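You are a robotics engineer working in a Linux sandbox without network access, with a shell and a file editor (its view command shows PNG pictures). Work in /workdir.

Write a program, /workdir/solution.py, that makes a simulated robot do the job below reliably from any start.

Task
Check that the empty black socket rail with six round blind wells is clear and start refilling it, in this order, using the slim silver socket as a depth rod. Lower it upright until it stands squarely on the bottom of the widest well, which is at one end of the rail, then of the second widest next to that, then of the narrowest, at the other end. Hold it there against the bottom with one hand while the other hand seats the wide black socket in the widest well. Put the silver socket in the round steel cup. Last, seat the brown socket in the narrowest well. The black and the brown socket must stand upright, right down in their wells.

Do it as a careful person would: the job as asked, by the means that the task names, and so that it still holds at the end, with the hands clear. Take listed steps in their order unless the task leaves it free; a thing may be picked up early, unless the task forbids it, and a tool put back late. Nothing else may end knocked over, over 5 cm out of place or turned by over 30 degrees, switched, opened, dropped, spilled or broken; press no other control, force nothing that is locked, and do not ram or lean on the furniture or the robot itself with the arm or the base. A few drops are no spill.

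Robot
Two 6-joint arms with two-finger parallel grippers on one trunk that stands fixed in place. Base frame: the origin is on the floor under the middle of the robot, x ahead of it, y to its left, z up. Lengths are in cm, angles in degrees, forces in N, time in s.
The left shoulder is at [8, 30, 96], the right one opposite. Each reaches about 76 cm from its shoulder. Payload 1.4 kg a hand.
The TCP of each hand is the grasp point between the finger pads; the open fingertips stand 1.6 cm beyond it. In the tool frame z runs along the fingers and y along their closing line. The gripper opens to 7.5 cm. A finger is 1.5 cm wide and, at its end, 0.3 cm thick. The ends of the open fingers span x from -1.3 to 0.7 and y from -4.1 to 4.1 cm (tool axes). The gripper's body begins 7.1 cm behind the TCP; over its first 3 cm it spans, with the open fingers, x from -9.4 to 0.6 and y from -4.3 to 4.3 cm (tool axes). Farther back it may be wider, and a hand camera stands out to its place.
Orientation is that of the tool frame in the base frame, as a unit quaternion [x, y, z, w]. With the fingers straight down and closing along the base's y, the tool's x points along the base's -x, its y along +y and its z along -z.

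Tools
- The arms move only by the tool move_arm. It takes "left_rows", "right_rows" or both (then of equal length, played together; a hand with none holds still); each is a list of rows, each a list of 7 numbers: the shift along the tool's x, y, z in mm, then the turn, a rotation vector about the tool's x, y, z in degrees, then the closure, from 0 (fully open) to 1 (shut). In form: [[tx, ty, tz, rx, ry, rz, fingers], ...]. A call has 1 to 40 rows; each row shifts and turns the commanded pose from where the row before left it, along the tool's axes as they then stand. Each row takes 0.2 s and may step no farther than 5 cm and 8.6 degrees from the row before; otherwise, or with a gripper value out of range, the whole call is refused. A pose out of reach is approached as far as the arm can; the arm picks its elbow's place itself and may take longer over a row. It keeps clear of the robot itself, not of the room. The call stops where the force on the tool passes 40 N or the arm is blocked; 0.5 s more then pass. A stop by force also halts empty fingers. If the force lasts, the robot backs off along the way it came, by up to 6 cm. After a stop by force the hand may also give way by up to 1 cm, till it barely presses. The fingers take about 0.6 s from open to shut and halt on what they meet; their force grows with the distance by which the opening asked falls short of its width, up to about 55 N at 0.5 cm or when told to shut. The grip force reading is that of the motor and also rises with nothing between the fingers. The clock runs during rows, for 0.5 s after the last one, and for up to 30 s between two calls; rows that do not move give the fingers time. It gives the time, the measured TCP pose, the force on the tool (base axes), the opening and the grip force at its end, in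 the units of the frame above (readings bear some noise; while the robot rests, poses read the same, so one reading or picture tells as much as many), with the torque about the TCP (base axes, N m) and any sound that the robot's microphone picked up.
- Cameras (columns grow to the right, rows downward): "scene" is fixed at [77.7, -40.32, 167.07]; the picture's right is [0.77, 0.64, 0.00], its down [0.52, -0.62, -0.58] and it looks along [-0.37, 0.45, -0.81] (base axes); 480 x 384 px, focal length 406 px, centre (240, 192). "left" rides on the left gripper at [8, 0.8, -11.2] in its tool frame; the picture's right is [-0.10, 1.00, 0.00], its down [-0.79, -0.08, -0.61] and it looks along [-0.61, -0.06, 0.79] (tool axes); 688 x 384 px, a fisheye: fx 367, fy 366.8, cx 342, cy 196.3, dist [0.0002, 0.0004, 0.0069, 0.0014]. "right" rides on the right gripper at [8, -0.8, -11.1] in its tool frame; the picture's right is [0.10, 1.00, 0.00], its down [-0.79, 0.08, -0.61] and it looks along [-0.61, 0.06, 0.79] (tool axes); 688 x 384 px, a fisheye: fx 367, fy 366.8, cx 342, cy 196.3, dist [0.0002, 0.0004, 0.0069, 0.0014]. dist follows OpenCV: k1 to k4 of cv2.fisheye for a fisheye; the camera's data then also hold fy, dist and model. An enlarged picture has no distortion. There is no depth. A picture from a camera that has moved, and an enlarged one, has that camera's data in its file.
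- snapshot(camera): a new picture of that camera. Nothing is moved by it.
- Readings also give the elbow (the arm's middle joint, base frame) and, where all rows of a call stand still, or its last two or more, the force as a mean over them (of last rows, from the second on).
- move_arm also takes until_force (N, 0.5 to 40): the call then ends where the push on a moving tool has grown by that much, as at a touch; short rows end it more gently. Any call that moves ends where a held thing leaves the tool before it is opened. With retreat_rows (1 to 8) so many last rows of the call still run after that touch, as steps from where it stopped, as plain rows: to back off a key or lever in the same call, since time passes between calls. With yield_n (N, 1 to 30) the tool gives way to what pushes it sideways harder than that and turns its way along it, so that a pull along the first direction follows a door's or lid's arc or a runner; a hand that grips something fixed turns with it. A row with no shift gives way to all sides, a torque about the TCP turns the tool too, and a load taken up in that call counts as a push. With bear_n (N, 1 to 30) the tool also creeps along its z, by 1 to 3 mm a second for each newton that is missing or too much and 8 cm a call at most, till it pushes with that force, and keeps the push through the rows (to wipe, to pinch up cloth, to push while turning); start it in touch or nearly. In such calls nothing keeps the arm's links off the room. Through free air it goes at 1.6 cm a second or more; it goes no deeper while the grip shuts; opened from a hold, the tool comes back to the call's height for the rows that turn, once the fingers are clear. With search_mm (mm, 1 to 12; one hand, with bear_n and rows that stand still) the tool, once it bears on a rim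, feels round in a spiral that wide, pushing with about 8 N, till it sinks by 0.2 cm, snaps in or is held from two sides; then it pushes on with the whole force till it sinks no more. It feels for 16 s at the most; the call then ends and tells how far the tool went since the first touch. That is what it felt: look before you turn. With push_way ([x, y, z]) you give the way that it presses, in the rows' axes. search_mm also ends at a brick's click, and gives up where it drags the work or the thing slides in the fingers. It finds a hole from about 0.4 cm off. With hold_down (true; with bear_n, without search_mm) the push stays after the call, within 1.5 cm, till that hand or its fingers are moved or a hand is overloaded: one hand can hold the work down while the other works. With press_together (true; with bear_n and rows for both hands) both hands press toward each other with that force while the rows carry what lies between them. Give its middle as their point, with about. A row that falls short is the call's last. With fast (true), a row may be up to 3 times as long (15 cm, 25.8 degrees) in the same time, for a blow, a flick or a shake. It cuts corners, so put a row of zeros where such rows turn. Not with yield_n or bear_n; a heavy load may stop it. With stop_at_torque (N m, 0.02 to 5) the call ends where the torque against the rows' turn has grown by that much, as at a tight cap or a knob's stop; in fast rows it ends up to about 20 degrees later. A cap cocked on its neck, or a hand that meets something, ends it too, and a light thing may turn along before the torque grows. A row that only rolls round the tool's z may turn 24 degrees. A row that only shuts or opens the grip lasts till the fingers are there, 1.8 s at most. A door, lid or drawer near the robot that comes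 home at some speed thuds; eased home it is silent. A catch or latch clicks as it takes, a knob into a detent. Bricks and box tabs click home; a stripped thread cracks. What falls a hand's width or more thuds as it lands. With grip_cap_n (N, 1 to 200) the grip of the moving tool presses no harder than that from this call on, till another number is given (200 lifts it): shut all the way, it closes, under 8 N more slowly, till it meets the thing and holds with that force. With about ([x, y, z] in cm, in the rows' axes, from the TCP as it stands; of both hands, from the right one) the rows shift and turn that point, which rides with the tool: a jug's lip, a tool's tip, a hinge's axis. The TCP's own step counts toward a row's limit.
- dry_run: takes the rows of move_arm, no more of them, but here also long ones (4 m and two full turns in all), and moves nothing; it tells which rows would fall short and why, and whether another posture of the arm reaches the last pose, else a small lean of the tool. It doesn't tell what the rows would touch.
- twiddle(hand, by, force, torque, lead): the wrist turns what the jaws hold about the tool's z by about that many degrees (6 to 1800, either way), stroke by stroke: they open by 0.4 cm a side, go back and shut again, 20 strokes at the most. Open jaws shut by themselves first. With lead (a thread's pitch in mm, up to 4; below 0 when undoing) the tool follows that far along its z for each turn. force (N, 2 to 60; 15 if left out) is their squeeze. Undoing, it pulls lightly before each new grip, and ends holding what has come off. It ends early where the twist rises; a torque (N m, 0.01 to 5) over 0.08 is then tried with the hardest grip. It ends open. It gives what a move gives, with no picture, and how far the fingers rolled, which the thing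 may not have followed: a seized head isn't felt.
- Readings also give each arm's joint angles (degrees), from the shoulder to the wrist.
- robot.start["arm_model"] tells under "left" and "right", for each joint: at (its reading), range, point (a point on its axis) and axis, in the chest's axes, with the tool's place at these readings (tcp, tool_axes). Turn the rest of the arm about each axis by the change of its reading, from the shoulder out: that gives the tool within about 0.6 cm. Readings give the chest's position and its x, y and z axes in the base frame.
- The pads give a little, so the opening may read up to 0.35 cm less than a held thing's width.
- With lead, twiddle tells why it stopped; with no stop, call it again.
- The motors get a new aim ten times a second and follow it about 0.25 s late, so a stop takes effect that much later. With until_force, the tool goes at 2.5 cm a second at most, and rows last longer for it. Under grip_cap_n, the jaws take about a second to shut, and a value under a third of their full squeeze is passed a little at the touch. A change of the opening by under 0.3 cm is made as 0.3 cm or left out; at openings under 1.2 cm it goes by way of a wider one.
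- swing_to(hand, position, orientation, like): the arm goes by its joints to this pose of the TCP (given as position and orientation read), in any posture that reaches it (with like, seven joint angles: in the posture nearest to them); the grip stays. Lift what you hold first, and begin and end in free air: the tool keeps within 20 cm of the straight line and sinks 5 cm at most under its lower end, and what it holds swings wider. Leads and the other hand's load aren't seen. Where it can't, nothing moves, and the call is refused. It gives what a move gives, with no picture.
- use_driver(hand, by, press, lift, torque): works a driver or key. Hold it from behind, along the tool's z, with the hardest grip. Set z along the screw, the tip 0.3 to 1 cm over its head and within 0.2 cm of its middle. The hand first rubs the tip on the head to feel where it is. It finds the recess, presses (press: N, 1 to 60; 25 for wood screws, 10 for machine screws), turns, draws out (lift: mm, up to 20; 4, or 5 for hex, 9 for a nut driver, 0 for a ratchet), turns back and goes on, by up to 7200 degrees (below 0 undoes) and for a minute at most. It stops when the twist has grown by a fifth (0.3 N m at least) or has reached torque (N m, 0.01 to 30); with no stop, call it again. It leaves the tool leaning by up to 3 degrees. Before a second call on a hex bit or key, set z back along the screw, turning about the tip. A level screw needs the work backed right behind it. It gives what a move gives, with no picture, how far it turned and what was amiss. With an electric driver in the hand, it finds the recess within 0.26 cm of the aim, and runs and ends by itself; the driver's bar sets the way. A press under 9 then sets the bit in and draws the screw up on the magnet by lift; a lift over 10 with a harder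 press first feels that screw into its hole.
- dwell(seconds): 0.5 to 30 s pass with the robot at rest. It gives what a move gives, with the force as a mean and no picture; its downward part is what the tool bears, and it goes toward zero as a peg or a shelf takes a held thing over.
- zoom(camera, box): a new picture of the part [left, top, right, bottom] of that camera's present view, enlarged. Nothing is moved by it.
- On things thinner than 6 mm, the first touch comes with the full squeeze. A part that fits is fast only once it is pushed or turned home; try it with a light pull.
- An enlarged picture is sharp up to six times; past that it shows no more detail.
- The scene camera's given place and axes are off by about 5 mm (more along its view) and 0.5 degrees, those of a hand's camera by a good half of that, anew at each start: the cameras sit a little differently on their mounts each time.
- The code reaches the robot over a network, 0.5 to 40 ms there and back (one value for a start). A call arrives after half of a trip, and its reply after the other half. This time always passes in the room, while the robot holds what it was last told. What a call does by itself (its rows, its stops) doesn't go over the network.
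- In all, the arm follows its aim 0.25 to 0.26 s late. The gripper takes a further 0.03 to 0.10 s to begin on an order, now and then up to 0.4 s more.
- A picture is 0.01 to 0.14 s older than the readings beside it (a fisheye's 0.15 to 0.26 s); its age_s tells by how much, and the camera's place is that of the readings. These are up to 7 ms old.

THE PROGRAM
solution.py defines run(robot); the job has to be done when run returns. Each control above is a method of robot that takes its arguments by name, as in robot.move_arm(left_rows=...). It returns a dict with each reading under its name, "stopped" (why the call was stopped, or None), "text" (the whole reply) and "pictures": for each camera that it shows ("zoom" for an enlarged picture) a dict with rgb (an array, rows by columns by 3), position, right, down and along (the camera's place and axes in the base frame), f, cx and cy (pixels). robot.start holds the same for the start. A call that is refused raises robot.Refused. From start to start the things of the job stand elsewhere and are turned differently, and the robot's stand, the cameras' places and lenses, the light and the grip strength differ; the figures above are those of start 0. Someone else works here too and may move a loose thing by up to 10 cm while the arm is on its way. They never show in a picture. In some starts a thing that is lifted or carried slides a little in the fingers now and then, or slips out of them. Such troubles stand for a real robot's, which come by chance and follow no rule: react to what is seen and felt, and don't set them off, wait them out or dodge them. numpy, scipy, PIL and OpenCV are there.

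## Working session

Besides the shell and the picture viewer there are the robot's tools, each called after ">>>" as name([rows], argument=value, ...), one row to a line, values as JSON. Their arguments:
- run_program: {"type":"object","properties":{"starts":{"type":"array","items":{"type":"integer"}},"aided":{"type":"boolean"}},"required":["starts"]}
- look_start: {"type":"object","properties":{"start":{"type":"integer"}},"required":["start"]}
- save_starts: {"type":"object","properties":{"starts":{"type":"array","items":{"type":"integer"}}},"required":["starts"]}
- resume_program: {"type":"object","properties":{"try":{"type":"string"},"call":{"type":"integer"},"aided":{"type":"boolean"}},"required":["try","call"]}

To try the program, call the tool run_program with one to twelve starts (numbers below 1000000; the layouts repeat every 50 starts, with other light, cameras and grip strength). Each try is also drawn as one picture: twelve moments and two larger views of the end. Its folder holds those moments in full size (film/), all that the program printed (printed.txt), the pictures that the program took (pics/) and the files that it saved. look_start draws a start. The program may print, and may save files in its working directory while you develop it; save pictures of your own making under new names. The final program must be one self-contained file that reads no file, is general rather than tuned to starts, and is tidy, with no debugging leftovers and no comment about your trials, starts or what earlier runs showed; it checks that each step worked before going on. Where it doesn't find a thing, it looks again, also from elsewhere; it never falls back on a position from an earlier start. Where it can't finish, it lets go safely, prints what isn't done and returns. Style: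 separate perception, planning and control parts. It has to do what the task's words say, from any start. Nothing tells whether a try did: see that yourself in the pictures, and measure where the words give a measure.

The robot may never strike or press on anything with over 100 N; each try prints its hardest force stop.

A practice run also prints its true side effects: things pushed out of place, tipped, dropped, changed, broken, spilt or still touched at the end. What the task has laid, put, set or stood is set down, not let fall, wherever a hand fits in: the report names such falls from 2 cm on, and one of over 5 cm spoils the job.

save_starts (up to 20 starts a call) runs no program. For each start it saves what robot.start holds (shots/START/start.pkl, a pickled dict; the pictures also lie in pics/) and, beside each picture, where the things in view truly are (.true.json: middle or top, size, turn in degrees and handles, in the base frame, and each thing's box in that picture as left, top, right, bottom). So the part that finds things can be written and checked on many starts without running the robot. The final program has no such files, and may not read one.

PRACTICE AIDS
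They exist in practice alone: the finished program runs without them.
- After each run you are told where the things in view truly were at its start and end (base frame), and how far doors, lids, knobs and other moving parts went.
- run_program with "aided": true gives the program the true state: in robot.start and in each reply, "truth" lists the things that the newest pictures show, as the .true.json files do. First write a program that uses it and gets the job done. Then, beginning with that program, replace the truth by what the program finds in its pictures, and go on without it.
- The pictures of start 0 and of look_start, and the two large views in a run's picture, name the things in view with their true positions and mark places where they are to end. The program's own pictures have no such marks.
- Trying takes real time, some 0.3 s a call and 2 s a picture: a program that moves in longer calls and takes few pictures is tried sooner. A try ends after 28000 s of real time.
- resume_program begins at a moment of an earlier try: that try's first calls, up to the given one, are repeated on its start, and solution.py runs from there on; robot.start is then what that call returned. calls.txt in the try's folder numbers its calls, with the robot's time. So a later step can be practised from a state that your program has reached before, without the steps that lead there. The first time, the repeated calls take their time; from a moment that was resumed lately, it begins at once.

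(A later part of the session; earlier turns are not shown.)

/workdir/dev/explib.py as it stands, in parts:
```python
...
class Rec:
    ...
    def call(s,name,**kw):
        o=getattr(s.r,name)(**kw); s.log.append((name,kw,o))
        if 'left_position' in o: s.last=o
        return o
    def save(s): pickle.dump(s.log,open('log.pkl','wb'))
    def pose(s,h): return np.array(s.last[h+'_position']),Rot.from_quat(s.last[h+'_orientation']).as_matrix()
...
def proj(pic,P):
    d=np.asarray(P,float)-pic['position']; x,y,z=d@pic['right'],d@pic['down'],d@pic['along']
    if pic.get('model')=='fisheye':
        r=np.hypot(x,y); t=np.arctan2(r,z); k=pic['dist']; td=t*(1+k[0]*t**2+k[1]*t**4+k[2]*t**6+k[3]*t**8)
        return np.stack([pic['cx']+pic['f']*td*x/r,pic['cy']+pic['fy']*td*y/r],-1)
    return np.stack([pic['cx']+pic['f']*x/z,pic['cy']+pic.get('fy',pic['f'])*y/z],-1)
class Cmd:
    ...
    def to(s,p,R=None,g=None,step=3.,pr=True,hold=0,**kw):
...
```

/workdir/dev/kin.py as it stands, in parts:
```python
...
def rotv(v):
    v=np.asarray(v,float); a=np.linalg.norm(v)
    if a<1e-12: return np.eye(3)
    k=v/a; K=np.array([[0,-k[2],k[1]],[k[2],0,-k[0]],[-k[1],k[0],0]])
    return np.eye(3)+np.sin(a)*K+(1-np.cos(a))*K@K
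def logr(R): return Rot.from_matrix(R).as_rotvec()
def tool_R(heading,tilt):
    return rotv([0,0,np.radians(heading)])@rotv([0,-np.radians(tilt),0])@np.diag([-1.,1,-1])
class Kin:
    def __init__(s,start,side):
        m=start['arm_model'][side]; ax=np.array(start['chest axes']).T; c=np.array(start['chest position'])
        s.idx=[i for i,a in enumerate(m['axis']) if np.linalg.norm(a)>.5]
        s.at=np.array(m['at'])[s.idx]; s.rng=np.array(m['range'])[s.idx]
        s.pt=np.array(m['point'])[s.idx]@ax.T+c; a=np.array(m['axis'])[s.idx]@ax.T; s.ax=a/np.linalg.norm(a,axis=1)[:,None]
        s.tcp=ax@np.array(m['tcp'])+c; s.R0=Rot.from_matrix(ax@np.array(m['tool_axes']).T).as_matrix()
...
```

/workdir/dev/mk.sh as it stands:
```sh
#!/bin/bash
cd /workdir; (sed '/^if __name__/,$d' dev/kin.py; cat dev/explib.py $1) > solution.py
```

View /workdir/dev/a.png

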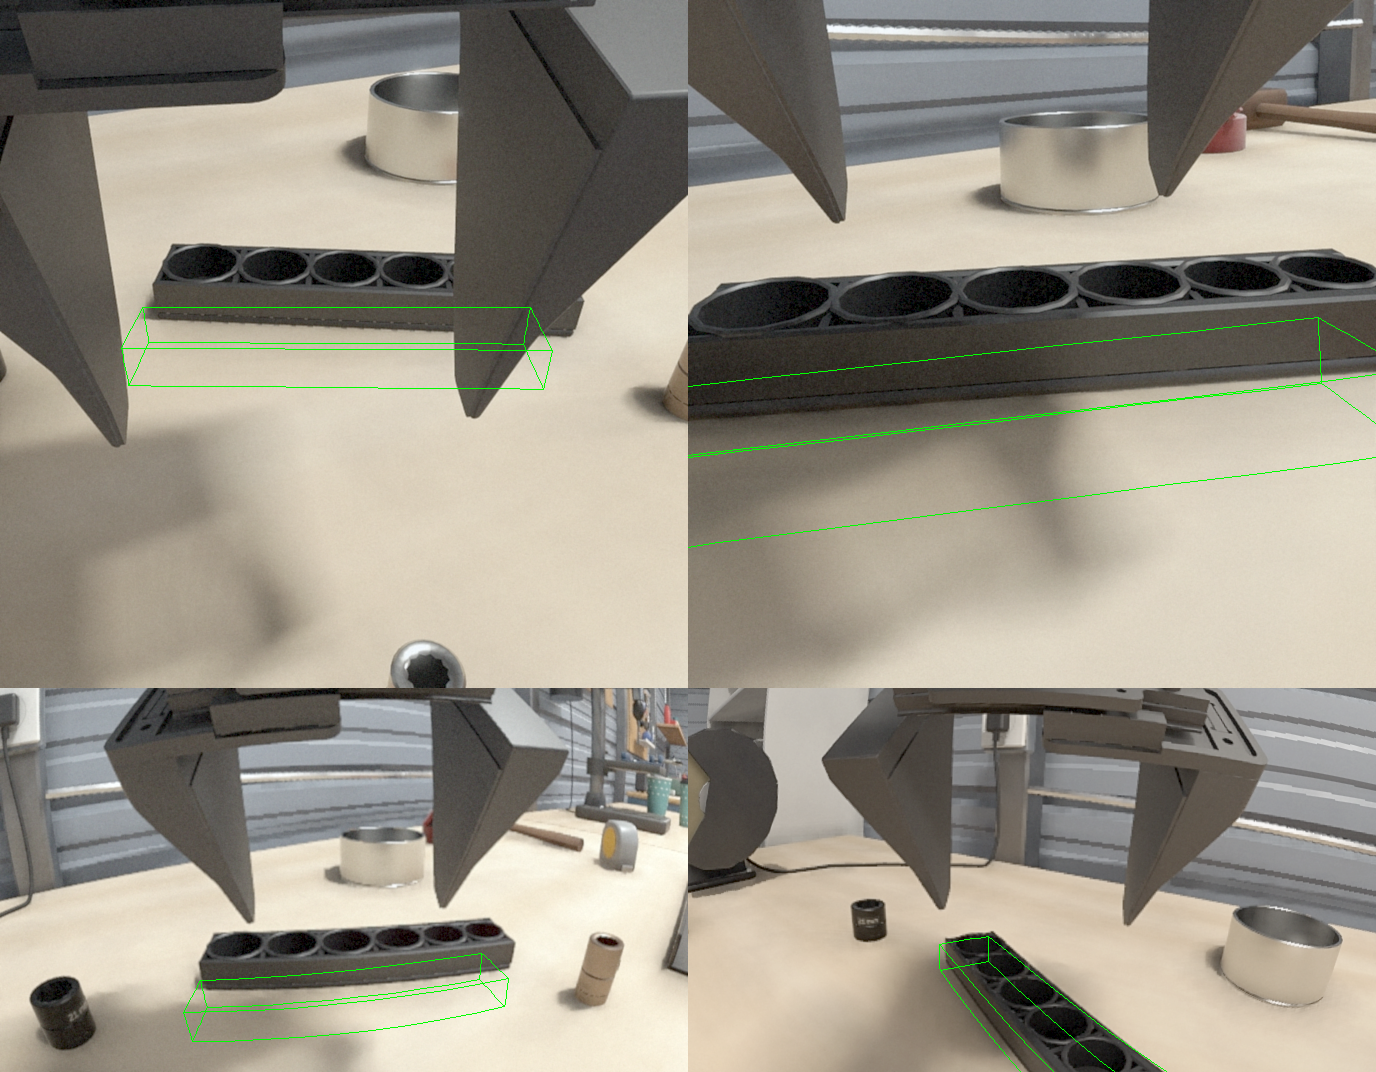

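```bash
cd /workdir; cat > dev/e4.py <<'E'
def run(robot):
    np.set_printoptions(suppress=True)
    r=Rec(robot); sc=robot.start['pictures']['scene']
    T={t['name']:t for t in robot.start['truth']}
    A={h:Cmd(r,h) for h in ('left','right')}
    for h,a in A.items():
        a.to(a.p+(0,0,10),pr=False); a.to([30,a.p[1],100],tool_R(0,10),pr=False)
    def zoom_on(h,n,k):
        for w in k:
            o=r.call('snapshot',camera=h); t=[t for t in o['truth'] if t['name']==n]
            if not t or 'box' not in t[0]: print('no box',n); return
            b=t[0]['box']; u,v=(b[0]+b[2])/2,(b[1]+b[3])/2; w=w*max(b[2]-b[0],b[3]-b[1])/2
            try: r.call('zoom',camera=h,box=[int(u-w),int(v-w),int(u+w),int(v+w)])
            except robot.Refused as e: print(e)
    for h,names in (('left',['socket rail','impact socket','deep socket']),('right',['socket rail','wrench socket','deep socket','steel parts cup'])):
        a=A[h]; home=(a.p.copy(),a.R.copy())
        for n in names:
            c=np.array(T[n]['centre'])
            sh=np.array([6,30 if h=='left' else -30,0.]); d=c-sh; d[2]=0; rad=np.linalg.norm(d); d/=rad; hd=np.degrees(np.arctan2(d[1],d[0]))
            for (back,z,tilt) in [(3,96,max(0,(rad-3-44)*2.3)),(1,94.5,min(52,max(35,(rad-1-44)*2.4)))]:
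                p=c-d*back; p[2]=z
                a.to(p+(0,0,2),tool_R(hd,tilt),pr=False); a.to(p,pr=False,hold=1)
                zoom_on(h,n,[1.1]); a.to(p+(0,0,2),pr=False)
        a.to(*home,pr=False)
        a.to([40,a.p[1]*.5,100],tool_R(0,0),pr=False)
        for g in (0,.25,.5,.6,.7,.8,1):
            o=a.to(a.p,g=g,hold=4,pr=False); print(h,g,o[h+'_grip_width'],o[h+'_grasp_force']); r.call('snapshot',camera=h)
        r.call('zoom',camera=h,box=[282,90,402,210])
        a.to(*home,g=0,pr=False)
    r.save()
E
dev/mk.sh dev/e4.py
```

```text
(no output)
```

>>> run_program(starts=[5], aided=true)

```text
start 5: the program ran to its end; ended at 93 s after 96 calls; force stops 0; side effects: none; picture: runs/007_start5/film.png
truly, at the start (base frame, cm): deep socket middle [44.1, 1.2, 88.5], turned -72.0 degrees; 21 mm well of the 14 to 21 mm rail top [62.0, 6.9, 86.4], turned -120.0 degrees; 19 mm well of the 14 to 21 mm rail top [60.2, 3.8, 86.4], turned -120.0 degrees; 14 mm well of the 14 to 21 mm rail top [53.8, -7.3, 86.4], turned -120.0 degrees; impact socket middle [60.7, 22.8, 87.5], turned 148.0 degrees; steel parts cup middle [73.5, -19.0, 88.5], turned -148.0 degrees; wrench socket middle [60.0, -20.3, 88.0], turned 156.0 degrees; angle iron middle [39.5, -36.3, 87.5], turned -90.0 degrees; box of staples middle [41.5, 36.0, 87.7], turned -80.0 degrees; wire wheel eye shield middle [43.4, 44.5, 107.3], turned to -0.0 degrees (shut 0.0, open 70.0); wire wheel middle [53.0, 44.5, 98.5], turned to 0.0 degrees (shut 0.0, open 360.0); tape measure middle [53.9, -46.8, 89.5], turned -50.0 degrees; grinder switch middle [46.1, 56.0, 89.6], turned to -0.0 degrees (shut 0.0, open 50.0); socket rail middle [58.0, 0.0, 87.1], turned -120.0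 degrees; grinding wheel middle [53.0, 67.5, 98.5], turned to 0.0 degrees (shut 0.0, open 360.0)
truly, at the end (base frame, cm): deep socket middle [44.1, 1.2, 88.5], turned -72.0 degrees; 21 mm well of the 14 to 21 mm rail top [62.0, 6.9, 86.4], turned -120.0 degrees; 19 mm well of the 14 to 21 mm rail top [60.2, 3.8, 86.4], turned -120.0 degrees; 14 mm well of the 14 to 21 mm rail top [53.8, -7.3, 86.4], turned -120.0 degrees; impact socket middle [60.7, 22.8, 87.5], turned 148.0 degrees; steel parts cup middle [73.5, -19.0, 88.5], turned -148.0 degrees; wrench socket middle [60.0, -20.3, 88.0], turned 156.0 degrees; angle iron middle [39.5, -36.3, 87.5], turned -90.0 degrees; box of staples middle [41.5, 36.0, 87.7], turned -80.0 degrees; wire wheel eye shield middle [43.4, 44.5, 107.3], turned to -0.0 degrees (shut 0.0, open 70.0); wire wheel middle [53.0, 44.5, 98.5], turned to 0.0 degrees (shut 0.0, open 360.0); grinder switch middle [46.1, 56.0, 89.6], turned to -0.0 degrees (shut 0.0, open 50.0); tape measure middle [53.9, -46.8, 89.5], turned -50.0 degrees; grinding wheel middle [53.0, 67.5, 98.5], turned to 0.0 degrees (shut 0.0, open 360.0)
truly, parts that move: wire wheel eye shield turns from 0 (shut) to 70 (open) degrees: -0 at the start, -0 to -0 on the way, -0 at the end; wire wheel turns from 0 (shut) to 360 (open) degrees: 0 at the start, 0 to 0 on the way, 0 at the end; grinder switch turns from 0 (shut) to 50 (open) degrees: -0 at the start, -0 to -0 on the way, -0 at the end; grinding wheel turns from 0 (shut) to 360 (open) degrees: 0 at the start, 0 to 0 on the way, 0 at the end; grinding wheel eye shield turns from 0 (shut) to 70 (open) degrees: -0 at the start, -0 to -0 on the way, -0 at the end
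no box socket rail
no box socket rail
no box impact socket
no box impact socket
no box deep socket
no box deep socket
left 0 7.51 0.1
left 0.25 5.59 0.1
left 0.5 3.81 0.0
left 0.6 3.0 0.0
left 0.7 2.3 0.0
left 0.8 1.51 0.1
left 1 0.0 43.7
no box socket rail
no box socket rail
no box wrench socket
no box wrench socket
no box deep socket
no box deep socket
no box steel parts cup
no box steel parts cup
right 0 7.51 0.0
right 0.25 5.59 0.0
right 0.5 3.81 0.0
right 0.6 3.0 0.1
right 0.7 2.3 0.1
right 0.8 1.51 0.1
right 1 0.0 43.9
```

```bash
cd /workdir; cat > dev/v2.py <<'E'
import sys,glob; sys.path.insert(0,'dev')
from kin import *; from explib import *
L=pickle.load(open(sorted(glob.glob('runs/*start5/log.pkl'))[-1],'rb'))
z=[(255*(o['pictures']['zoom']['rgb']/255.)**.6).astype(np.uint8)[::-1,::-1] for n,k,o in L if n=='zoom']
print([(k['box'],o['pictures']['zoom']['f']) for n,k,o in L if n=='zoom'])
z=[cv2.resize(i,(688,688)) for i in z]
cv2.imwrite('dev/a.png',np.vstack([np.hstack([z[0],z[7]]),np.hstack([z[1],z[8]])])[...,::-1])
s=[cv2.resize(i,(400,400),interpolation=cv2.INTER_AREA) for i in z[2:7]+z[9:]]; s+=[s[0]*0]*(12-len(s))
cv2.imwrite('dev/b.png',np.vstack([np.hstack(s[i:i+4]) for i in (0,4,8)])[...,::-1])
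E
python3 dev/v2.py
```

```text
[([282, 90, 402, 210], 2026.2), ([282, 90, 402, 210], 2026.2)]Traceback (most recent call last):
  File "/workdir/dev/v2.py", line 7, in <module>
    cv2.imwrite('dev/a.png',np.vstack([np.hstack([z[0],z[7]]),np.hstack([z[1],z[8]])])[...,::-1])
                                                       ~^^^
IndexError: list index out of range
```

```bash
cd /workdir; cat > dev/v2.py <<'E'
import sys,glob; sys.path.insert(0,'dev')
from kin import *; from explib import *
L=pickle.load(open('runs/007_start5/log.pkl','rb'))
G=lambda a,g=.6:(255*(a/255.)**g).astype(np.uint8)
s=[G(o['pictures'][k['camera']]['rgb'])[::-1,::-1] for n,k,o in L if n=='snapshot']
print(len(s))
row1=np.hstack([s[i][:300,200:500] for i in (9,11,12,23,27)])
L=pickle.load(open('runs/006_start2/log.pkl','rb'))
z=[G(o['pictures']['zoom']['rgb'],.5) for n,k,o in L if n=='zoom']
row2=np.hstack([z[2][::-1,::-1][100:500],z[4][::-1,::-1][200:600],np.zeros((400,124,3),np.uint8)])
cv2.imwrite('dev/a.png',np.vstack([row1,row2])[...,::-1])
E
python3 dev/v2.py
```

```text
28
```

View /workdir/dev/a.png

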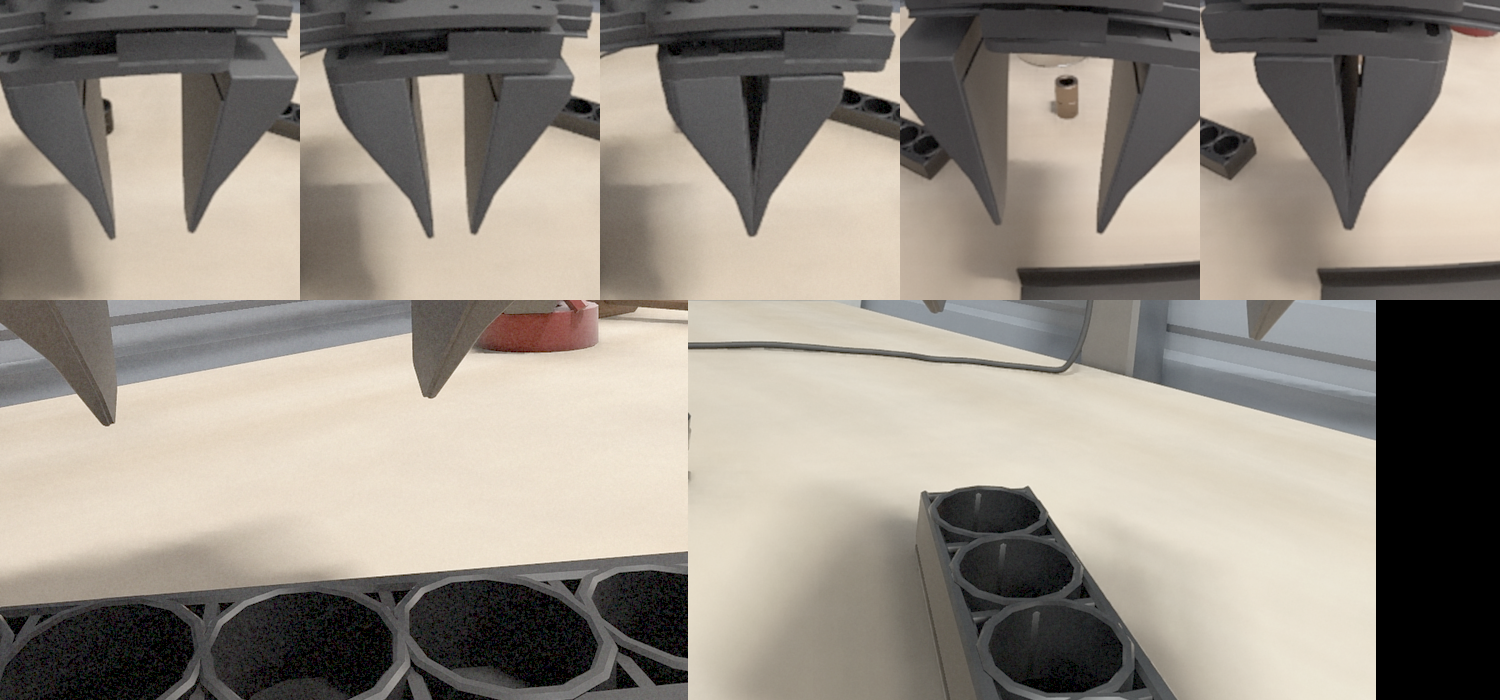

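```bash
cd /workdir; cat > dev/fit0.py <<'E'
import numpy as np, cv2
from kin import rotv, logr
class View:
    def __init__(s,pic):
        s.pic=pic; A=np.column_stack([pic['right'],pic['down'],pic['along']]); u,_,vt=np.linalg.svd(A); s.R=u@vt; s.p=np.array(pic['position'],float)
        s.rgb=pic['rgb'].astype(np.float32); s.gray=s.rgb.mean(2); s.h,s.w=s.gray.shape; s.f=pic['f']; s.mask=None
    def project(s,P):
        d=(P-s.p)@s.R; x,y,z=d[...,0],d[...,1],d[...,2]; pic=s.pic
        if pic.get('model')=='fisheye':
            r=np.hypot(x,y)+1e-9; t=np.arctan2(r,z); k=pic['dist']; g=t*(1+k[0]*t**2+k[1]*t**4+k[2]*t**6+k[3]*t**8)/r
        else: g=1/np.maximum(z,1e-3)
        return np.stack([pic['cx']+pic['f']*x*g,pic['cy']+pic.get('fy',pic['f'])*y*g],-1)-0.5
def line(a,b,out,pol,w,step=.3):
    a,b=np.array(a,float),np.array(b,float); n=max(2,int(np.linalg.norm(b-a)/step)); t=(np.arange(n)[:,None]+.5)/n
    T=(b-a)/np.linalg.norm(b-a)
    return np.hstack([a+(b-a)*t,np.tile(np.r_[T,out,pol,w],(n,1))])
def arc(c,r,a0,a1,pol,w,n):
    a=a0+(a1-a0)*(np.arange(n)+.5)/n; o=np.stack([np.cos(a),np.sin(a),0*a],1)
    return np.hstack([c+r*o,np.stack([-np.sin(a),np.cos(a),0*a],1),o,np.tile([pol,w],(n,1))])
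RG=dict(L0=10.05,L1=10.05,W=2.05,H=2.2,Hs=2.2,s0=7.98,s1=4.39,s2=1.0,s3=-2.3,s4=-5.45,s5=-8.42,r0=1.75,r1=1.6,r2=1.5,r3=1.45,r4=1.38,r5=1.3)
def rail(eye,g=RG):
    W,H=g['W'],g['Hs']; S=[]
    c=[(g['L0'],W),(-g['L1'],W),(-g['L1'],-W),(g['L0'],-W)]; N=[(0,1,0),(-1,0,0),(0,-1,0),(1,0,0)]
    front=[np.dot(N[i],eye-np.r_[c[i],0])>0 for i in range(4)]
    for i in range(4):
        a,b=c[i],c[(i+1)%4]; n=np.array(N[i],float); st=(20 if i%2==0 else 4)/(60.5 if i%2==0 else 12.5)*np.linalg.norm(np.subtract(a,b))/(20 if i%2==0 else 4)
        if front[i]: S.append(line((*a,0),(*b,0),n+(0,0,-1),1,1,st)); S.append(line((*a,H),(*b,H),n,0,.3,st))
        else: S.append(line((*a,H),(*b,H),n+(0,0,1),1,1,st))
        if front[i]!=front[i-1]: S.append(line((*a,0),(*a,H),n+N[i-1],1,1,H/8.5))
    for i in range(6): S.append(arc(np.array([g[f's{i}'],0,g['H']]),g[f'r{i}'],0,2*np.pi,1,.6,32))
    return np.vstack(S)
def outline(view,model,R,t):
    S=model((view.p-t)@R); P=S[:,:3]@R.T+t; u=view.project(P)
    T=view.project(P+.01*S[:,3:6]@R.T)-u; T/=np.linalg.norm(T,axis=1)[:,None]+1e-12; n=np.stack([-T[:,1],T[:,0]],1)
    n*=np.where(np.sum((view.project(P+.01*S[:,6:9]@R.T)-u)*n,1)<0,-1,1)[:,None]
    ok=(u>3).all(1)&(u[:,0]<view.w-4)&(u[:,1]<view.h-4)
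    if view.mask is not None: ok[ok]=view.mask[u[ok,1].round().astype(int),u[ok,0].round().astype(int)]==0
    return P,u,n,S[:,9],S[:,10]*ok
def edges(view,u,n,pol,reach,sig=1.):
    k=np.arange(-reach-4,reach+5,dtype=np.float32); T=np.stack([n[:,1],-n[:,0]],1); prof=0
    for a in (-2,-1,0,1,2):
        q=(u[:,None]+n[:,None]*k[None,:,None]+a*T[:,None]).astype(np.float32)
        prof=prof+cv2.remap(view.gray,q[...,0],q[...,1],cv2.INTER_LINEAR,borderMode=cv2.BORDER_REPLICATE)/5
    x=np.arange(-3,4); gk=np.exp(-x**2/2/sig**2); dk=x*gk/np.sum(x*x*gk)
    g=cv2.filter2D(prof,-1,dk[None].astype(np.float32))[:,3:-3]; m=cv2.filter2D(prof,-1,(gk/gk.sum())[None].astype(np.float32))[:,3:-3]
    g=np.where(pol[:,None]==0,abs(g),g*pol[:,None]); a,b,c=g[:,:-2],g[:,1:-1],g[:,2:]
    peak=(b>a)&(b>=c)&(b>0); off=k[4:-4]+np.where(peak,.5*(a-c)/np.minimum(a-2*b+c,-1e-6),0)
    st=b/(.5+.02*m[:,1:-1]); st=np.where(peak,st**2/(1+st**2)*(1+.15*np.log1p(np.maximum(st,0))),0)
    return off,st
def jac(view,P,u,n,t):
    J=np.empty((len(P),6))
    for i in range(3):
        e=np.eye(3)[i]; J[:,i]=np.sum((view.project(P+1e-4*e)-u)*n,1)/1e-4; J[:,3+i]=np.sum((view.project(P+1e-5*np.cross(e,P-t))-u)*n,1)/1e-5
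    return J
def refine(view,model,R,t,sp=2.,sr=.1,reaches=(12,8,5,3,2),full=False):
    R0,t0=R,t; W0=np.diag([sp**-2]*3+[sr**-2]*3)
    for reach in reaches:
        P,u,n,pol,w=outline(view,model,R,t); ok=w>0
        if ok.sum()<10: return R,t,0
        P,u,n,pol,w=P[ok],u[ok],n[ok],pol[ok],w[ok]
        off,st=edges(view,u,n,pol,reach); J=jac(view,P,u,n,t); d=np.zeros(6); x0=np.r_[t-t0,logr(R@R0.T)]; ar=np.arange(len(P))
        for s in np.geomspace(reach*.6,max(.7,reach*.2),5):
            res=off-(J@d)[:,None]; q=st/(1+(res/s)**2); j=q.argmax(1); ww=w*q[ar,j]/(1+(res[ar,j]/s)**2)/s**2/4
            d=np.linalg.solve(J.T@(J*ww[:,None])+W0,J.T@(ww*off[ar,j])-W0@x0)
        t=t+d[:3]; R=rotv(d[3:])@R
    res=off-(J@d)[:,None]; q=(st*np.exp(-(res/1.)**2/2)).max(1); sc=np.sum(w*q)/w.sum()
    if full: return ok,J,off[ar,j],ww
    return R,t,sc
def coarse(view,model,R,t,span,top=6):
    P,u,n,pol,w=outline(view,model,R,t); k=max(1.,view.f/np.linalg.norm(t-view.p)*.12)
    g=cv2.GaussianBlur(cv2.resize(np.log(view.gray+20),None,fx=1/k,fy=1/k,interpolation=cv2.INTER_AREA),(0,0),1.)
    G=np.dstack([cv2.Sobel(g,-1,1,0),cv2.Sobel(g,-1,0,1)])/8; G/=np.linalg.norm(G,axis=2,keepdims=True)+.03
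    m=int(span*view.f/k); G=np.pad(G,((m+2,m+2),(m+2,m+2),(0,0))); out=[]
    ray=(t-view.p)/np.linalg.norm(t-view.p)
    for roll in (-.08,-.04,0,.04,.08):
        for sc in (.94,1,1.06):
            R1=rotv(ray*roll)@R; t1=view.p+(t-view.p)*sc; P,u,n,pol,w=outline(view,model,R1,t1); A=np.zeros((2*m+1,2*m+1),np.float32)
            for (x,y),ni,p,wi in zip(((u+.5)/k-.5).round().astype(int)+2,n.astype(np.float32),pol,w):
                if wi>0 and p: A+=wi*p*(G[y:y+2*m+1,x:x+2*m+1]@ni)
            y,x=np.unravel_index(A.argmax(),A.shape); dv=view.R@np.array([x-m,y-m,0])*k/view.f
            Q=rotv(np.cross(view.R[:,2],dv)); out.append((A.max(),Q@R1,view.p+Q@(t1-view.p)))
    out.sort(key=lambda a:-a[0]); return out[:top]
def locate(view,model,R,t,span=.2):
    return max((refine(view,model,R1,t1) for _,R1,t1 in coarse(view,model,R,t,span)),key=lambda a:a[2])
def draw(view,model,R,t,im=None,g=.6):
    if im is None: im=(255*(view.rgb/255)**g).astype(np.uint8)
    P,u,n,pol,w=outline(view,model,R,t)
    for (x,y),wi in zip(u,w):
        if wi>0: im[int(round(y)),int(round(x))]=(0,255,0)
    return im
E
cat > dev/v3.py <<'E'
import sys,glob; sys.path.insert(0,'dev')
from kin import *; from explib import *; from fit0 import *
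np.set_printoptions(suppress=True,precision=2,linewidth=150)
F=[]
for s in (0,1,2):
    L=pickle.load(open(f'runs/006_start{s}/log.pkl','rb')); T={t['name']:t for t in L[0][2]['truth']}
    c=np.array(T['socket rail']['centre'])-(0,0,1.1); Rr=rotv([0,0,np.radians(60)]); last=None
    for n,k,o in L:
        if 'left_position' in o: last=o
        if n in('zoom','snapshot'):
            v=View(list(o['pictures'].values())[0]); R,t,sc=locate(v,rail,Rr,c,.2 if k['camera']!='scene' else .02)
            F.append((s,k['camera'],n,v,R,t,sc,last))
            if k['camera']=='scene': print('scene',t-c,np.degrees(logr(R@Rr.T)),sc); continue
            h=k['camera']; p=np.array(last[h+'_position']); Rt=Rot.from_quat(last[h+'_orientation']).as_matrix()
            Q=Rr@R.T; pt=c+Q@(p-t)
            if s<2: print(s,h[0],n[0],f'{sc:.2f}',np.array(last[h+'_joint angles'])[[0,1,3,4,5,6]].round(),'dp',pt-p,'tool',Rt.T@(pt-p),'rot',np.degrees(Rt.T@logr(Q)).round(1))
pickle.dump(F,open('dev/F.pkl','wb'))
E
time python3 dev/v3.py
```

```text
scene [-1.19  1.4  -2.66] [ 5.74 -0.66 -1.8 ] 1.0075652116610656
0 l s 0.91 [30. 40. 51. 87. 90.  0.] dp [-0.66  0.65 -1.95] tool [0.92 0.23 1.94] rot [ 0.3 -3.5 -1. ]
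0 l s 0.84 [30. 46. 36. 87. 90.  0.] dp [-0.95  0.8  -1.78] tool [1.54 0.22 1.51] rot [ 0.1 -4.1 -0.9]
0 l s 0.94 [30. 49. 37. 74. 93.  9.] dp [-0.36  0.98 -1.08] tool [1.   0.8  0.79] rot [ 2.2 -2.5  0.1]
0 l z 0.81 [30. 49. 37. 74. 93.  9.] dp [-0.4   0.53 -0.94] tool [0.84 0.37 0.7 ] rot [ 1.  -1.4 -0.7]
0 l s 0.97 [29. 52. 33. 65. 85. -9.] dp [-0.73  0.76 -1.04] tool [1.42 0.11 0.37] rot [ 0.9 -4.1  0.6]
0 l s 0.93 [30. 54. 35. 51. 90. -0.] dp [ 0.    0.8  -0.61] tool [0.7  0.69 0.21] rot [ 2.3 -1.2  0.3]
0 l s 0.89 [30. 54. 45. 32. 90. -0.] dp [-0.03  0.59 -0.83] tool [0.83 0.5  0.3 ] rot [ 1.6 -0.3  0.1]
0 l z 0.79 [30. 54. 45. 32. 90. -0.] dp [-0.22  0.69 -0.71] tool [0.89 0.49 0.06] rot [ 0.7  1.1 -0.2]
0 l s 0.94 [30. 54. 37. 49. 90. -0.] dp [ 0.01  0.73 -0.65] tool [0.7  0.64 0.25] rot [ 2.3 -1.1  0.3]
0 l s 1.03 [ 34.  39.  68.  33. 110.  21.] dp [-0.02  0.63 -0.84] tool [0.64 0.62 0.55] rot [ 1.6 -0.2 -0.1]
0 l s 0.97 [30. 52. 33. 65. 85. -9.] dp [-0.72  0.78 -1.04] tool [1.44 0.13 0.35] rot [ 0.9 -4.1  0.6]
0 l s 0.81 [30. 48. 35. 87. 90. -0.] dp [-0.84  0.77 -1.78] tool [1.4  0.25 1.57] rot [ 0.2 -3.9 -0.8]
0 r s 1.03 [30. 41. 51. 85. 90. -0.] dp [-1.18 -0.46  0.71] tool [ 1.22  0.18 -0.77] rot [3.8 2.6 5.1]
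0 r s 1.03 [30. 47. 34. 83. 90. -0.] dp [-0.91 -0.69  0.27] tool [ 1.02 -0.14 -0.56] rot [2.6 3.9 4.4]
0 r s 1.00 [30. 49. 37. 75. 87. -9.] dp [-0.61 -0.84  0.14] tool [ 0.89 -0.26 -0.47] rot [1.5 4.  4.4]
0 r z 0.85 [30. 49. 37. 75. 87. -9.] dp [-0.39 -1.29  0.47] tool [ 0.89 -0.75 -0.82] rot [-0.7  5.1  5.1]
0 r s 0.89 [31. 51. 34. 65. 95.  9.] dp [-0.66 -0.6  -0.06] tool [ 0.75 -0.34 -0.36] rot [3.3 3.1 3.6]
0 r s 0.94 [30. 54. 37. 50. 90.  0.] dp [-0.43 -0.96 -0.42] tool [ 0.92 -0.62 -0.23] rot [0.5 4.5 4.4]
0 r s 0.80 [30. 54. 44. 32. 90.  0.] dp [-0.21 -0.93 -0.93] tool [ 1.12 -0.71  0.12] rot [0.4 4.7 4.5]
0 r z 0.63 [30. 54. 44. 32. 90.  0.] dp [-0.04 -0.26 -1.18] tool [ 0.99 -0.21  0.65] rot [2.6 2.  1.5]
0 r s 0.92 [30. 53. 37. 49. 90.  0.] dp [-0.35 -0.86 -0.48] tool [ 0.86 -0.57 -0.11] rot [0.7 4.7 4.4]
0 r s 0.84 [ 26.  38.  69.  32.  70. -21.] dp [-0.22 -1.7  -0.06] tool [ 1.12 -0.8  -1.02] rot [-4.2  5.2  8.8]
0 r s 0.84 [31. 52. 32. 65. 95.  9.] dp [-0.93 -0.78 -0.4 ] tool [ 1.18 -0.41 -0.23] rot [3.1 3.9 3.4]
0 r s 1.03 [30. 48. 34. 83. 90. -0.] dp [-0.52 -0.1   0.68] tool [ 0.31  0.17 -0.79] rot [2.8 2.  4.3]
scene [ 0.59 -1.61 -0.77] [-0.8   3.36 -2.93] 1.019069772600184
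1 l s 0.81 [31. 41. 51. 84. 90.  0.] dp [-0.01  1.51 -2.57] tool [0.97 1.28 2.51] rot [ 1.  -0.3 -2.2]
1 l s 0.97 [31. 46. 36. 82. 90.  0.] dp [-0.7   1.84 -2.54] tool [2.16 1.22 2.05] rot [ 0.6  0.1 -2.4]
1 l s 0.83 [31. 50. 35. 75. 93.  9.] dp [-0.52  2.26 -2.  ] tool [1.91 1.92 1.45] rot [ 1.8  1.6 -1.2]
1 l z 0.80 [31. 50. 35. 75. 93.  9.] dp [-0.55  1.78 -1.71] tool [1.67 1.46 1.22] rot [ 0.9  2.6 -1.9]
1 l s 1.01 [31. 52. 32. 65. 85. -9.] dp [-0.59  1.91 -2.18] tool [2.58 1.04 1.01] rot [ 2.3  0.9 -1.3]
1 l s 1.07 [31. 54. 36. 50. 90. -0.] dp [-0.38  1.88 -2.12] tool [2.37 1.4  0.77] rot [ 1.8  2.5 -1.8]
1 l s 1.02 [31. 54. 44. 32. 90. -0.] dp [ 0.16  1.45 -2.2 ] tool [2.08 1.32 0.96] rot [ 1.8  2.6 -1.7]
1 l z 1.01 [31. 54. 44. 32. 90. -0.] dp [ 0.22  1.28 -2.26] tool [2.03 1.2  1.11] rot [ 0.8  2.7 -2.2]
1 l s 1.07 [31. 54. 36. 50. 90.  0.] dp [-0.24  1.86 -2.11] tool [2.26 1.47 0.83] rot [ 1.8  2.2 -1.7]
1 l s 1.03 [ 36.  39.  69.  32. 110.  22.] dp [ 0.33  1.38 -1.71] tool [1.08 1.4  1.34] rot [ 0.6  2.  -1.1]
1 l s 0.99 [31. 53. 32. 65. 85. -9.] dp [-0.83  1.72 -3.04] tool [3.05 0.75 1.74] rot [ 1.3  2.1 -2.3]
1 l s 0.89 [31. 50. 32. 82. 89. -1.] dp [-0.68  1.56 -2.43] tool [2.05 0.96 1.92] rot [ 0.4 -0.4 -2.6]
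1 r s 0.98 [24. 40. 51. 87. 90.  0.] dp [-1.47  0.22  0.51] tool [ 1.26  0.78 -0.53] rot [ 1.7 -0.6  0.2]
1 r s 1.07 [24. 45. 38. 88. 90.  0.] dp [-1.5   0.25  0.54] tool [ 1.18  0.82 -0.74] rot [ 2.1 -0.4 -0.3]
1 r s 1.06 [23. 46. 43. 73. 87. -9.] dp [-1.21  0.    0.33] tool [ 0.86  0.67 -0.63] rot [ 1.9 -0.1 -1.3]
1 r z 0.91 [23. 46. 43. 73. 87. -9.] dp [-0.92 -0.12  0.58] tool [ 0.61  0.41 -0.82] rot [ 0.7  1.  -0.9]
1 r s 1.01 [24. 48. 41. 63. 95.  9.] dp [-1.16 -0.03  0.11] tool [ 0.94  0.25 -0.64] rot [ 1.8 -1.  -1.9]
1 r s 0.96 [24. 50. 44. 47. 90.  0.] dp [-1.19 -0.12  0.12] tool [ 0.81  0.36 -0.81] rot [ 1.9 -0.5 -2.9]
1 r s 0.94 [24. 50. 52. 28. 90.  0.] dp [-1.03 -0.75  0.4 ] tool [ 0.51 -0.28 -1.2 ] rot [ 0.4  0.3 -2.2]
1 r z 0.68 [24. 50. 52. 28. 90.  0.] dp [-0.58 -0.33  0.03] tool [ 0.41 -0.07 -0.52] rot [ 1.1 -0.3 -2.9]
1 r s 0.94 [24. 50. 45. 46. 90.  0.] dp [-0.99 -0.35  0.14] tool [ 0.73  0.08 -0.76] rot [ 1.   0.3 -2.1]
1 r s 1.01 [ 20.  37.  72.  31.  70. -21.] dp [-0.89 -0.72  0.05] tool [ 0.79  0.18 -0.81] rot [ 0.6  0.2 -2.4]
1 r s 1.01 [24. 48. 41. 62. 95. 10.] dp [-1.14 -0.02  0.02] tool [ 0.96  0.25 -0.56] rot [ 2.  -1.1 -1.9]
1 r s 1.00 [24. 48. 36. 88. 90.  1.] dp [-1.51  0.31  0.65] tool [ 1.16  0.88 -0.83] rot [ 1.7 -0.3 -0.5]
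scene [-0.16  2.23 -1.26] [ 2.05 -2.94 -2.94] 1.0431200531690994
real	0m13.133s
user	0m11.974s
sys	0m1.196s
```

```bash
cd /workdir; cat > dev/v4.py <<'E'
import sys,glob; sys.path.insert(0,'dev')
from kin import *; from explib import *; from fit0 import *
F=pickle.load(open('dev/F.pkl','rb'))
Z=[f for f in F if f[2]=='zoom']
def crop(f):
    v,R,t=f[3:6]; im=draw(v,rail,R,t,g=.5); u=outline(v,rail,R,t)[1]; lo=np.maximum(u.min(0)-15,0).astype(int); hi=(u.max(0)+15).astype(int)
    im=im[lo[1]:hi[1],lo[0]:hi[0]]; k=min(750/im.shape[1],500/im.shape[0]); im=cv2.resize(im,None,fx=k,fy=k,interpolation=cv2.INTER_CUBIC)
    if f[1]!='scene': im=im[::-1,::-1]
    o=np.zeros((500,750,3),np.uint8); o[:im.shape[0],:im.shape[1]]=im[:500,:750]; return o
c=[crop(Z[i]) for i in (0,3,1,8)]
cv2.imwrite('dev/a.png',np.vstack([np.hstack(c[:2]),np.hstack(c[2:])])[...,::-1])
E
python3 dev/v4.py
```

```text
(no output)
```

View /workdir/dev/a.png

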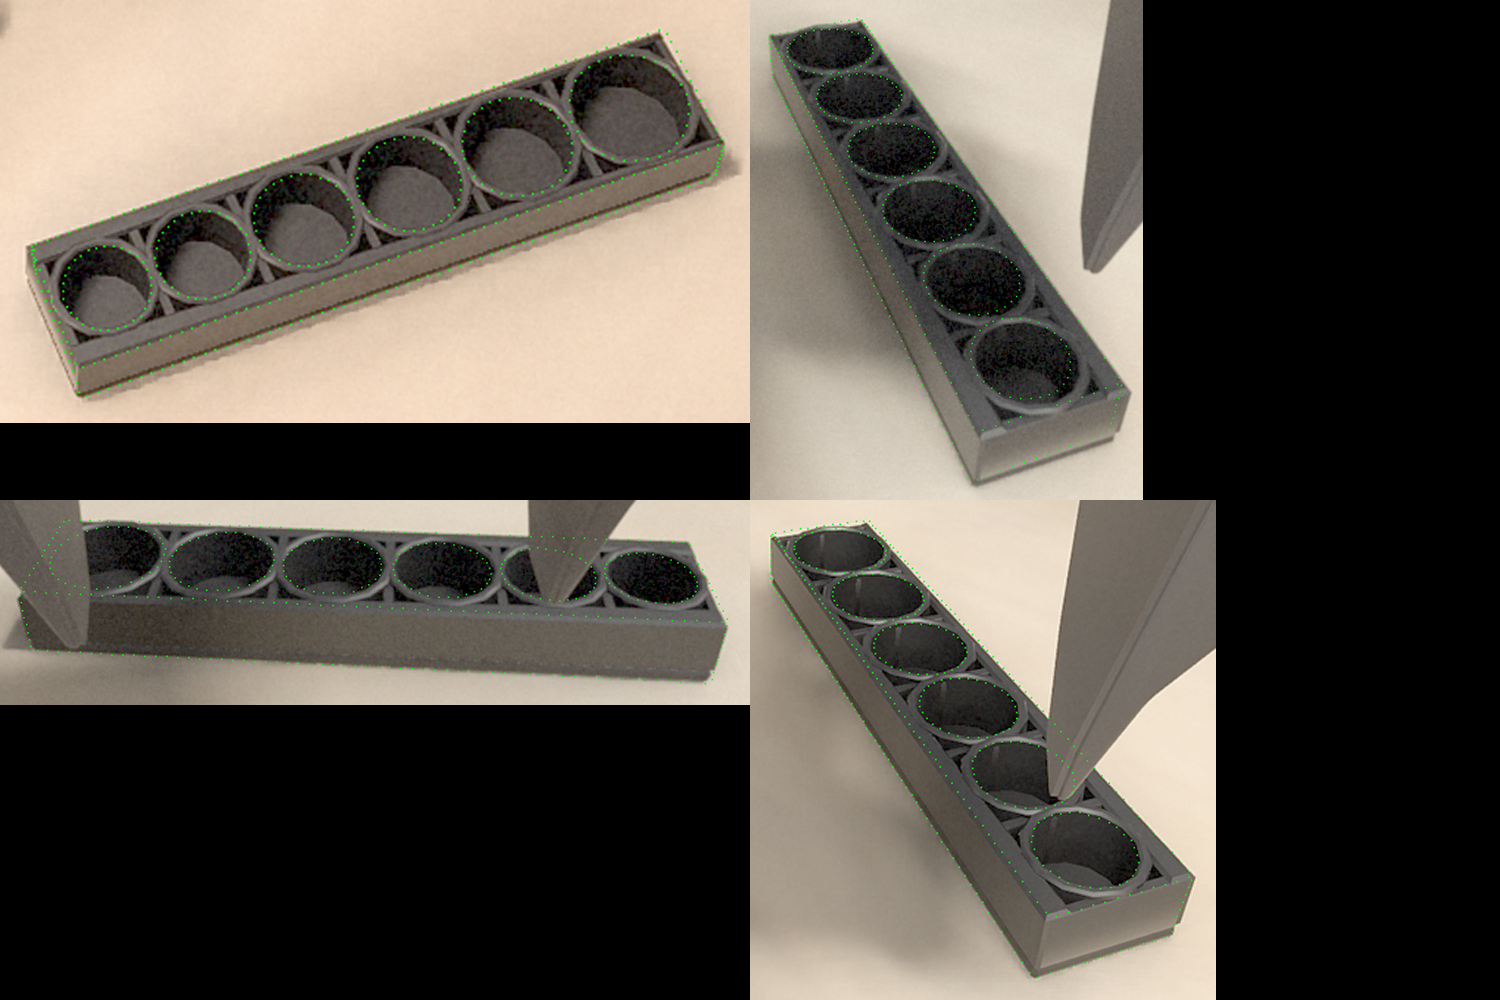

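```bash
cd /workdir; cat > dev/mk.sh <<'E'
#!/bin/bash
cd /workdir; (sed '/^if __name__/,$d' dev/kin.py; cat dev/explib.py; grep -v '^from kin' dev/fit0.py; cat $1) > solution.py
E
cat > dev/e4.py <<'E'
def run(robot):
    np.set_printoptions(suppress=True)
    r=Rec(robot); sc=robot.start['pictures']['scene']
    T={t['name']:t for t in robot.start['truth']}
    A={h:Cmd(r,h) for h in ('left','right')}
    for h,a in A.items():
        a.to(a.p+(0,0,10),pr=False); a.to([30,a.p[1],100],tool_R(0,10),pr=False)
    c0=np.array(T['socket rail']['centre'])-(0,0,1.1); Rr=rotv([0,0,np.radians(60)]); meta=[]
    for n in ['impact socket','deep socket','wrench socket','steel parts cup']:
        u,v=proj(sc,T[n]['centre']); w=45 if 'cup' in n else 30; r.call('zoom',camera='scene',box=[int(u-w),int(v-w*.8),int(u+w),int(v+w*.8)]); meta.append((len(r.log)-1,n,'scene',np.eye(3),np.zeros(3)))
    for h,names in (('left',['socket rail','impact socket','deep socket']),('right',['socket rail','wrench socket','deep socket','steel parts cup'])):
        a=A[h]; home=(a.p.copy(),a.R.copy()); dp=np.zeros(3); Qt=np.eye(3)
        for n in names:
            c=np.array(T[n]['centre'])
            if n=='socket rail': c=c+Rr@[5 if h=='left' else -7,0,0]
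            sh=np.array([6,30 if h=='left' else -30,0.]); d=c-sh; d[2]=0; rad=np.linalg.norm(d); d/=rad; hd=np.degrees(np.arctan2(d[1],d[0]))
            for (back,z,tilt) in [(3,97,max(0,(rad-3-43)*2.3)),(0,94,min(52,max(35,(rad-43)*2.4)))]:
                if tilt>55: back+=5; tilt=50
                if 'cup' in n: back+=4; z+=1
                p=c-d*back; p[2]=z; p=p-dp
                a.to(p+(0,0,2),tool_R(hd,tilt),pr=False); a.to(p,pr=False,hold=1)
                pic=r.call('snapshot',camera=h)['pictures'][h]; pr,Rt=r.pose(h)
                if n=='socket rail':
                    R,t,s=locate(View(pic),rail,Rr,c0); Q=Rr@R.T; dp=c0+Q@(pr-t)-pr; Qt=Rt.T@Q@Rt; print(h,s,dp)
                Q=Rt@Qt@Rt.T
                for X,w in ([(c0+Rr@[x,0,1],4) for x in (-8,8)]+[(c0+(0,0,1),11)] if n=='socket rail' else [(c,7 if 'cup' in n else 4.)]):
                    Xr=pr+Q.T@(X-pr-dp); u,v=proj(pic,Xr); w=w*367/np.linalg.norm(Xr-pic['position'])
                    b=[int(max(0,u-w)),int(max(0,v-w)),int(min(688,u+w)),int(min(384,v+w))]
                    try: r.call('zoom',camera=h,box=b); meta.append((len(r.log)-1,n,h,Q.T,pr-Q.T@(pr+dp)))
                    except robot.Refused as e: print(b,e)
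                a.to(p+(0,0,2),pr=False)
        a.to(*home,pr=False)
    r.save(); pickle.dump(meta,open('meta.pkl','wb'))
E
dev/mk.sh dev/e4.py
```

```text
(no output)
```

>>> run_program(starts=[2,5], aided=true)

```text
start 2: the program ran to its end; ended at 62 s after 88 calls; force stops 0; side effects: none; picture: runs/008_start2/film.png
truly, at the start (base frame, cm): deep socket middle [39.6, 3.5, 88.5], turned 10.0 degrees; 21 mm well of the 14 to 21 mm rail top [62.0, 11.9, 86.4], turned -120.0 degrees; 19 mm well of the 14 to 21 mm rail top [60.2, 8.8, 86.4], turned -120.0 degrees; 14 mm well of the 14 to 21 mm rail top [53.8, -2.3, 86.4], turned -120.0 degrees; impact socket middle [55.7, 25.1, 87.5], turned 59.0 degrees; steel parts cup middle [52.9, -28.5, 88.5], turned -79.0 degrees; wrench socket middle [42.4, -2.7, 88.0], turned 6.0 degrees; angle iron middle [39.5, -31.3, 87.5], turned -90.0 degrees; box of staples middle [41.5, 41.0, 87.7], turned -80.0 degrees; wire wheel middle [53.0, 49.5, 98.5], turned to 0.0 degrees (shut 0.0, open 360.0); tape measure middle [53.9, -41.8, 89.5], turned -50.0 degrees; wire wheel eye shield middle [43.4, 49.5, 107.3], turned to -0.0 degrees (shut 0.0, open 70.0); socket rail middle [58.0, 5.0, 87.1], turned -120.0 degrees; grinder switch middle [46.1, 61.0, 89.6], turned to -0.0 degrees (shut 0.0, open 50.0); bench grinder cord middle [80.1, 41.2, 90.0]
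truly, at the end (base frame, cm): deep socket middle [39.6, 3.5, 88.5], turned 10.0 degrees; 21 mm well of the 14 to 21 mm rail top [62.0, 11.9, 86.4], turned -120.0 degrees; 19 mm well of the 14 to 21 mm rail top [60.2, 8.8, 86.4], turned -120.0 degrees; 14 mm well of the 14 to 21 mm rail top [53.8, -2.3, 86.4], turned -120.0 degrees; impact socket middle [55.7, 25.1, 87.5], turned 59.0 degrees; steel parts cup middle [52.9, -28.5, 88.5], turned -79.0 degrees; wrench socket middle [42.4, -2.7, 88.0], turned 6.0 degrees; angle iron middle [39.5, -31.3, 87.5], turned -90.0 degrees; box of staples middle [41.5, 41.0, 87.7], turned -80.0 degrees; tape measure middle [53.9, -41.8, 89.5], turned -50.0 degrees; wire wheel eye shield middle [43.4, 49.5, 107.3], turned to -0.0 degrees (shut 0.0, open 70.0); wire wheel middle [53.0, 49.5, 98.5], turned to 0.0 degrees (shut 0.0, open 360.0); socket rail middle [58.0, 5.0, 87.1], turned -120.0 degrees
truly, parts that move: wire wheel turns from 0 (shut) to 360 (open) degrees: 0 at the start, 0 to 0 on the way, 0 at the end; wire wheel eye shield turns from 0 (shut) to 70 (open) degrees: -0 at the start, -0 to -0 on the way, -0 at the end; grinder switch turns from 0 (shut) to 50 (open) degrees: -0 at the start, -0 to -0 on the way, -0 at the end; grinding wheel eye shield turns from 0 (shut) to 70 (open) degrees: -0 at the start, -0 to -0 on the way, -0 at the end
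left 0.9815239701294296 [-0.7232126   1.17514907 -1.58264305]
left 0.9381658588432964 [-0.16259528  1.04388712 -0.65372938]
right 1.0362259130658888 [-0.72373187  0.60331321  1.46918805]
right 0.8972621829761889 [-0.99920031  0.45007934  1.21912923]

start 5: the program ran to its end; ended at 61 s after 88 calls; force stops 0; side effects: none; picture: runs/008_start5/film.png
truly, at the start (base frame, cm): deep socket middle [44.1, 1.2, 88.5], turned -72.0 degrees; 21 mm well of the 14 to 21 mm rail top [62.0, 6.9, 86.4], turned -120.0 degrees; 19 mm well of the 14 to 21 mm rail top [60.2, 3.8, 86.4], turned -120.0 degrees; 14 mm well of the 14 to 21 mm rail top [53.8, -7.3, 86.4], turned -120.0 degrees; impact socket middle [60.7, 22.8, 87.5], turned 148.0 degrees; steel parts cup middle [73.5, -19.0, 88.5], turned -148.0 degrees; wrench socket middle [60.0, -20.3, 88.0], turned 156.0 degrees; angle iron middle [39.5, -36.3, 87.5], turned -90.0 degrees; box of staples middle [41.5, 36.0, 87.7], turned -80.0 degrees; wire wheel eye shield middle [43.4, 44.5, 107.3], turned to -0.0 degrees (shut 0.0, open 70.0); wire wheel middle [53.0, 44.5, 98.5], turned to 0.0 degrees (shut 0.0, open 360.0); tape measure middle [53.9, -46.8, 89.5], turned -50.0 degrees; grinder switch middle [46.1, 56.0, 89.6], turned to -0.0 degrees (shut 0.0, open 50.0); socket rail middle [58.0, 0.0, 87.1], turned -120.0 degrees; grinding wheel middle [53.0, 67.5, 98.5], turned to 0.0 degrees (shut 0.0, open 360.0)
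truly, at the end (base frame, cm): deep socket middle [44.1, 1.2, 88.5], turned -72.0 degrees; 21 mm well of the 14 to 21 mm rail top [62.0, 6.9, 86.4], turned -120.0 degrees; 19 mm well of the 14 to 21 mm rail top [60.2, 3.8, 86.4], turned -120.0 degrees; 14 mm well of the 14 to 21 mm rail top [53.8, -7.3, 86.4], turned -120.0 degrees; impact socket middle [60.7, 22.8, 87.5], turned 148.0 degrees; steel parts cup middle [73.5, -19.0, 88.5], turned -148.0 degrees; wrench socket middle [60.0, -20.3, 88.0], turned 156.0 degrees; box of staples middle [41.5, 36.0, 87.7], turned -80.0 degrees; angle iron middle [39.5, -36.3, 87.5], turned -90.0 degrees; wire wheel eye shield middle [43.4, 44.5, 107.3], turned to -0.0 degrees (shut 0.0, open 70.0); wire wheel middle [53.0, 44.5, 98.5], turned to 0.0 degrees (shut 0.0, open 360.0); tape measure middle [53.9, -46.8, 89.5], turned -50.0 degrees; socket rail middle [58.0, 0.0, 87.1], turned -120.0 degrees
truly, parts that move: wire wheel eye shield turns from 0 (shut) to 70 (open) degrees: -0 at the start, -0 to -0 on the way, -0 at the end; wire wheel turns from 0 (shut) to 360 (open) degrees: 0 at the start, 0 to 0 on the way, 0 at the end; grinder switch turns from 0 (shut) to 50 (open) degrees: -0 at the start, -0 to -0 on the way, -0 at the end; grinding wheel turns from 0 (shut) to 360 (open) degrees: 0 at the start, 0 to 0 on the way, 0 at the end; grinding wheel eye shield turns from 0 (shut) to 70 (open) degrees: -0 at the start, -0 to -0 on the way, -0 at the end
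left 0.9751207632735729 [-0.34269732  0.95547758  0.25731   ]
left 0.9720934819026757 [-0.2595765   0.83259364 -0.06210275]
right 0.84724330626432 [-0.5738139  -0.44879874 -0.29114152]
right 0.8537406582587144 [-0.47071248 -0.81985957 -0.42134593]
```

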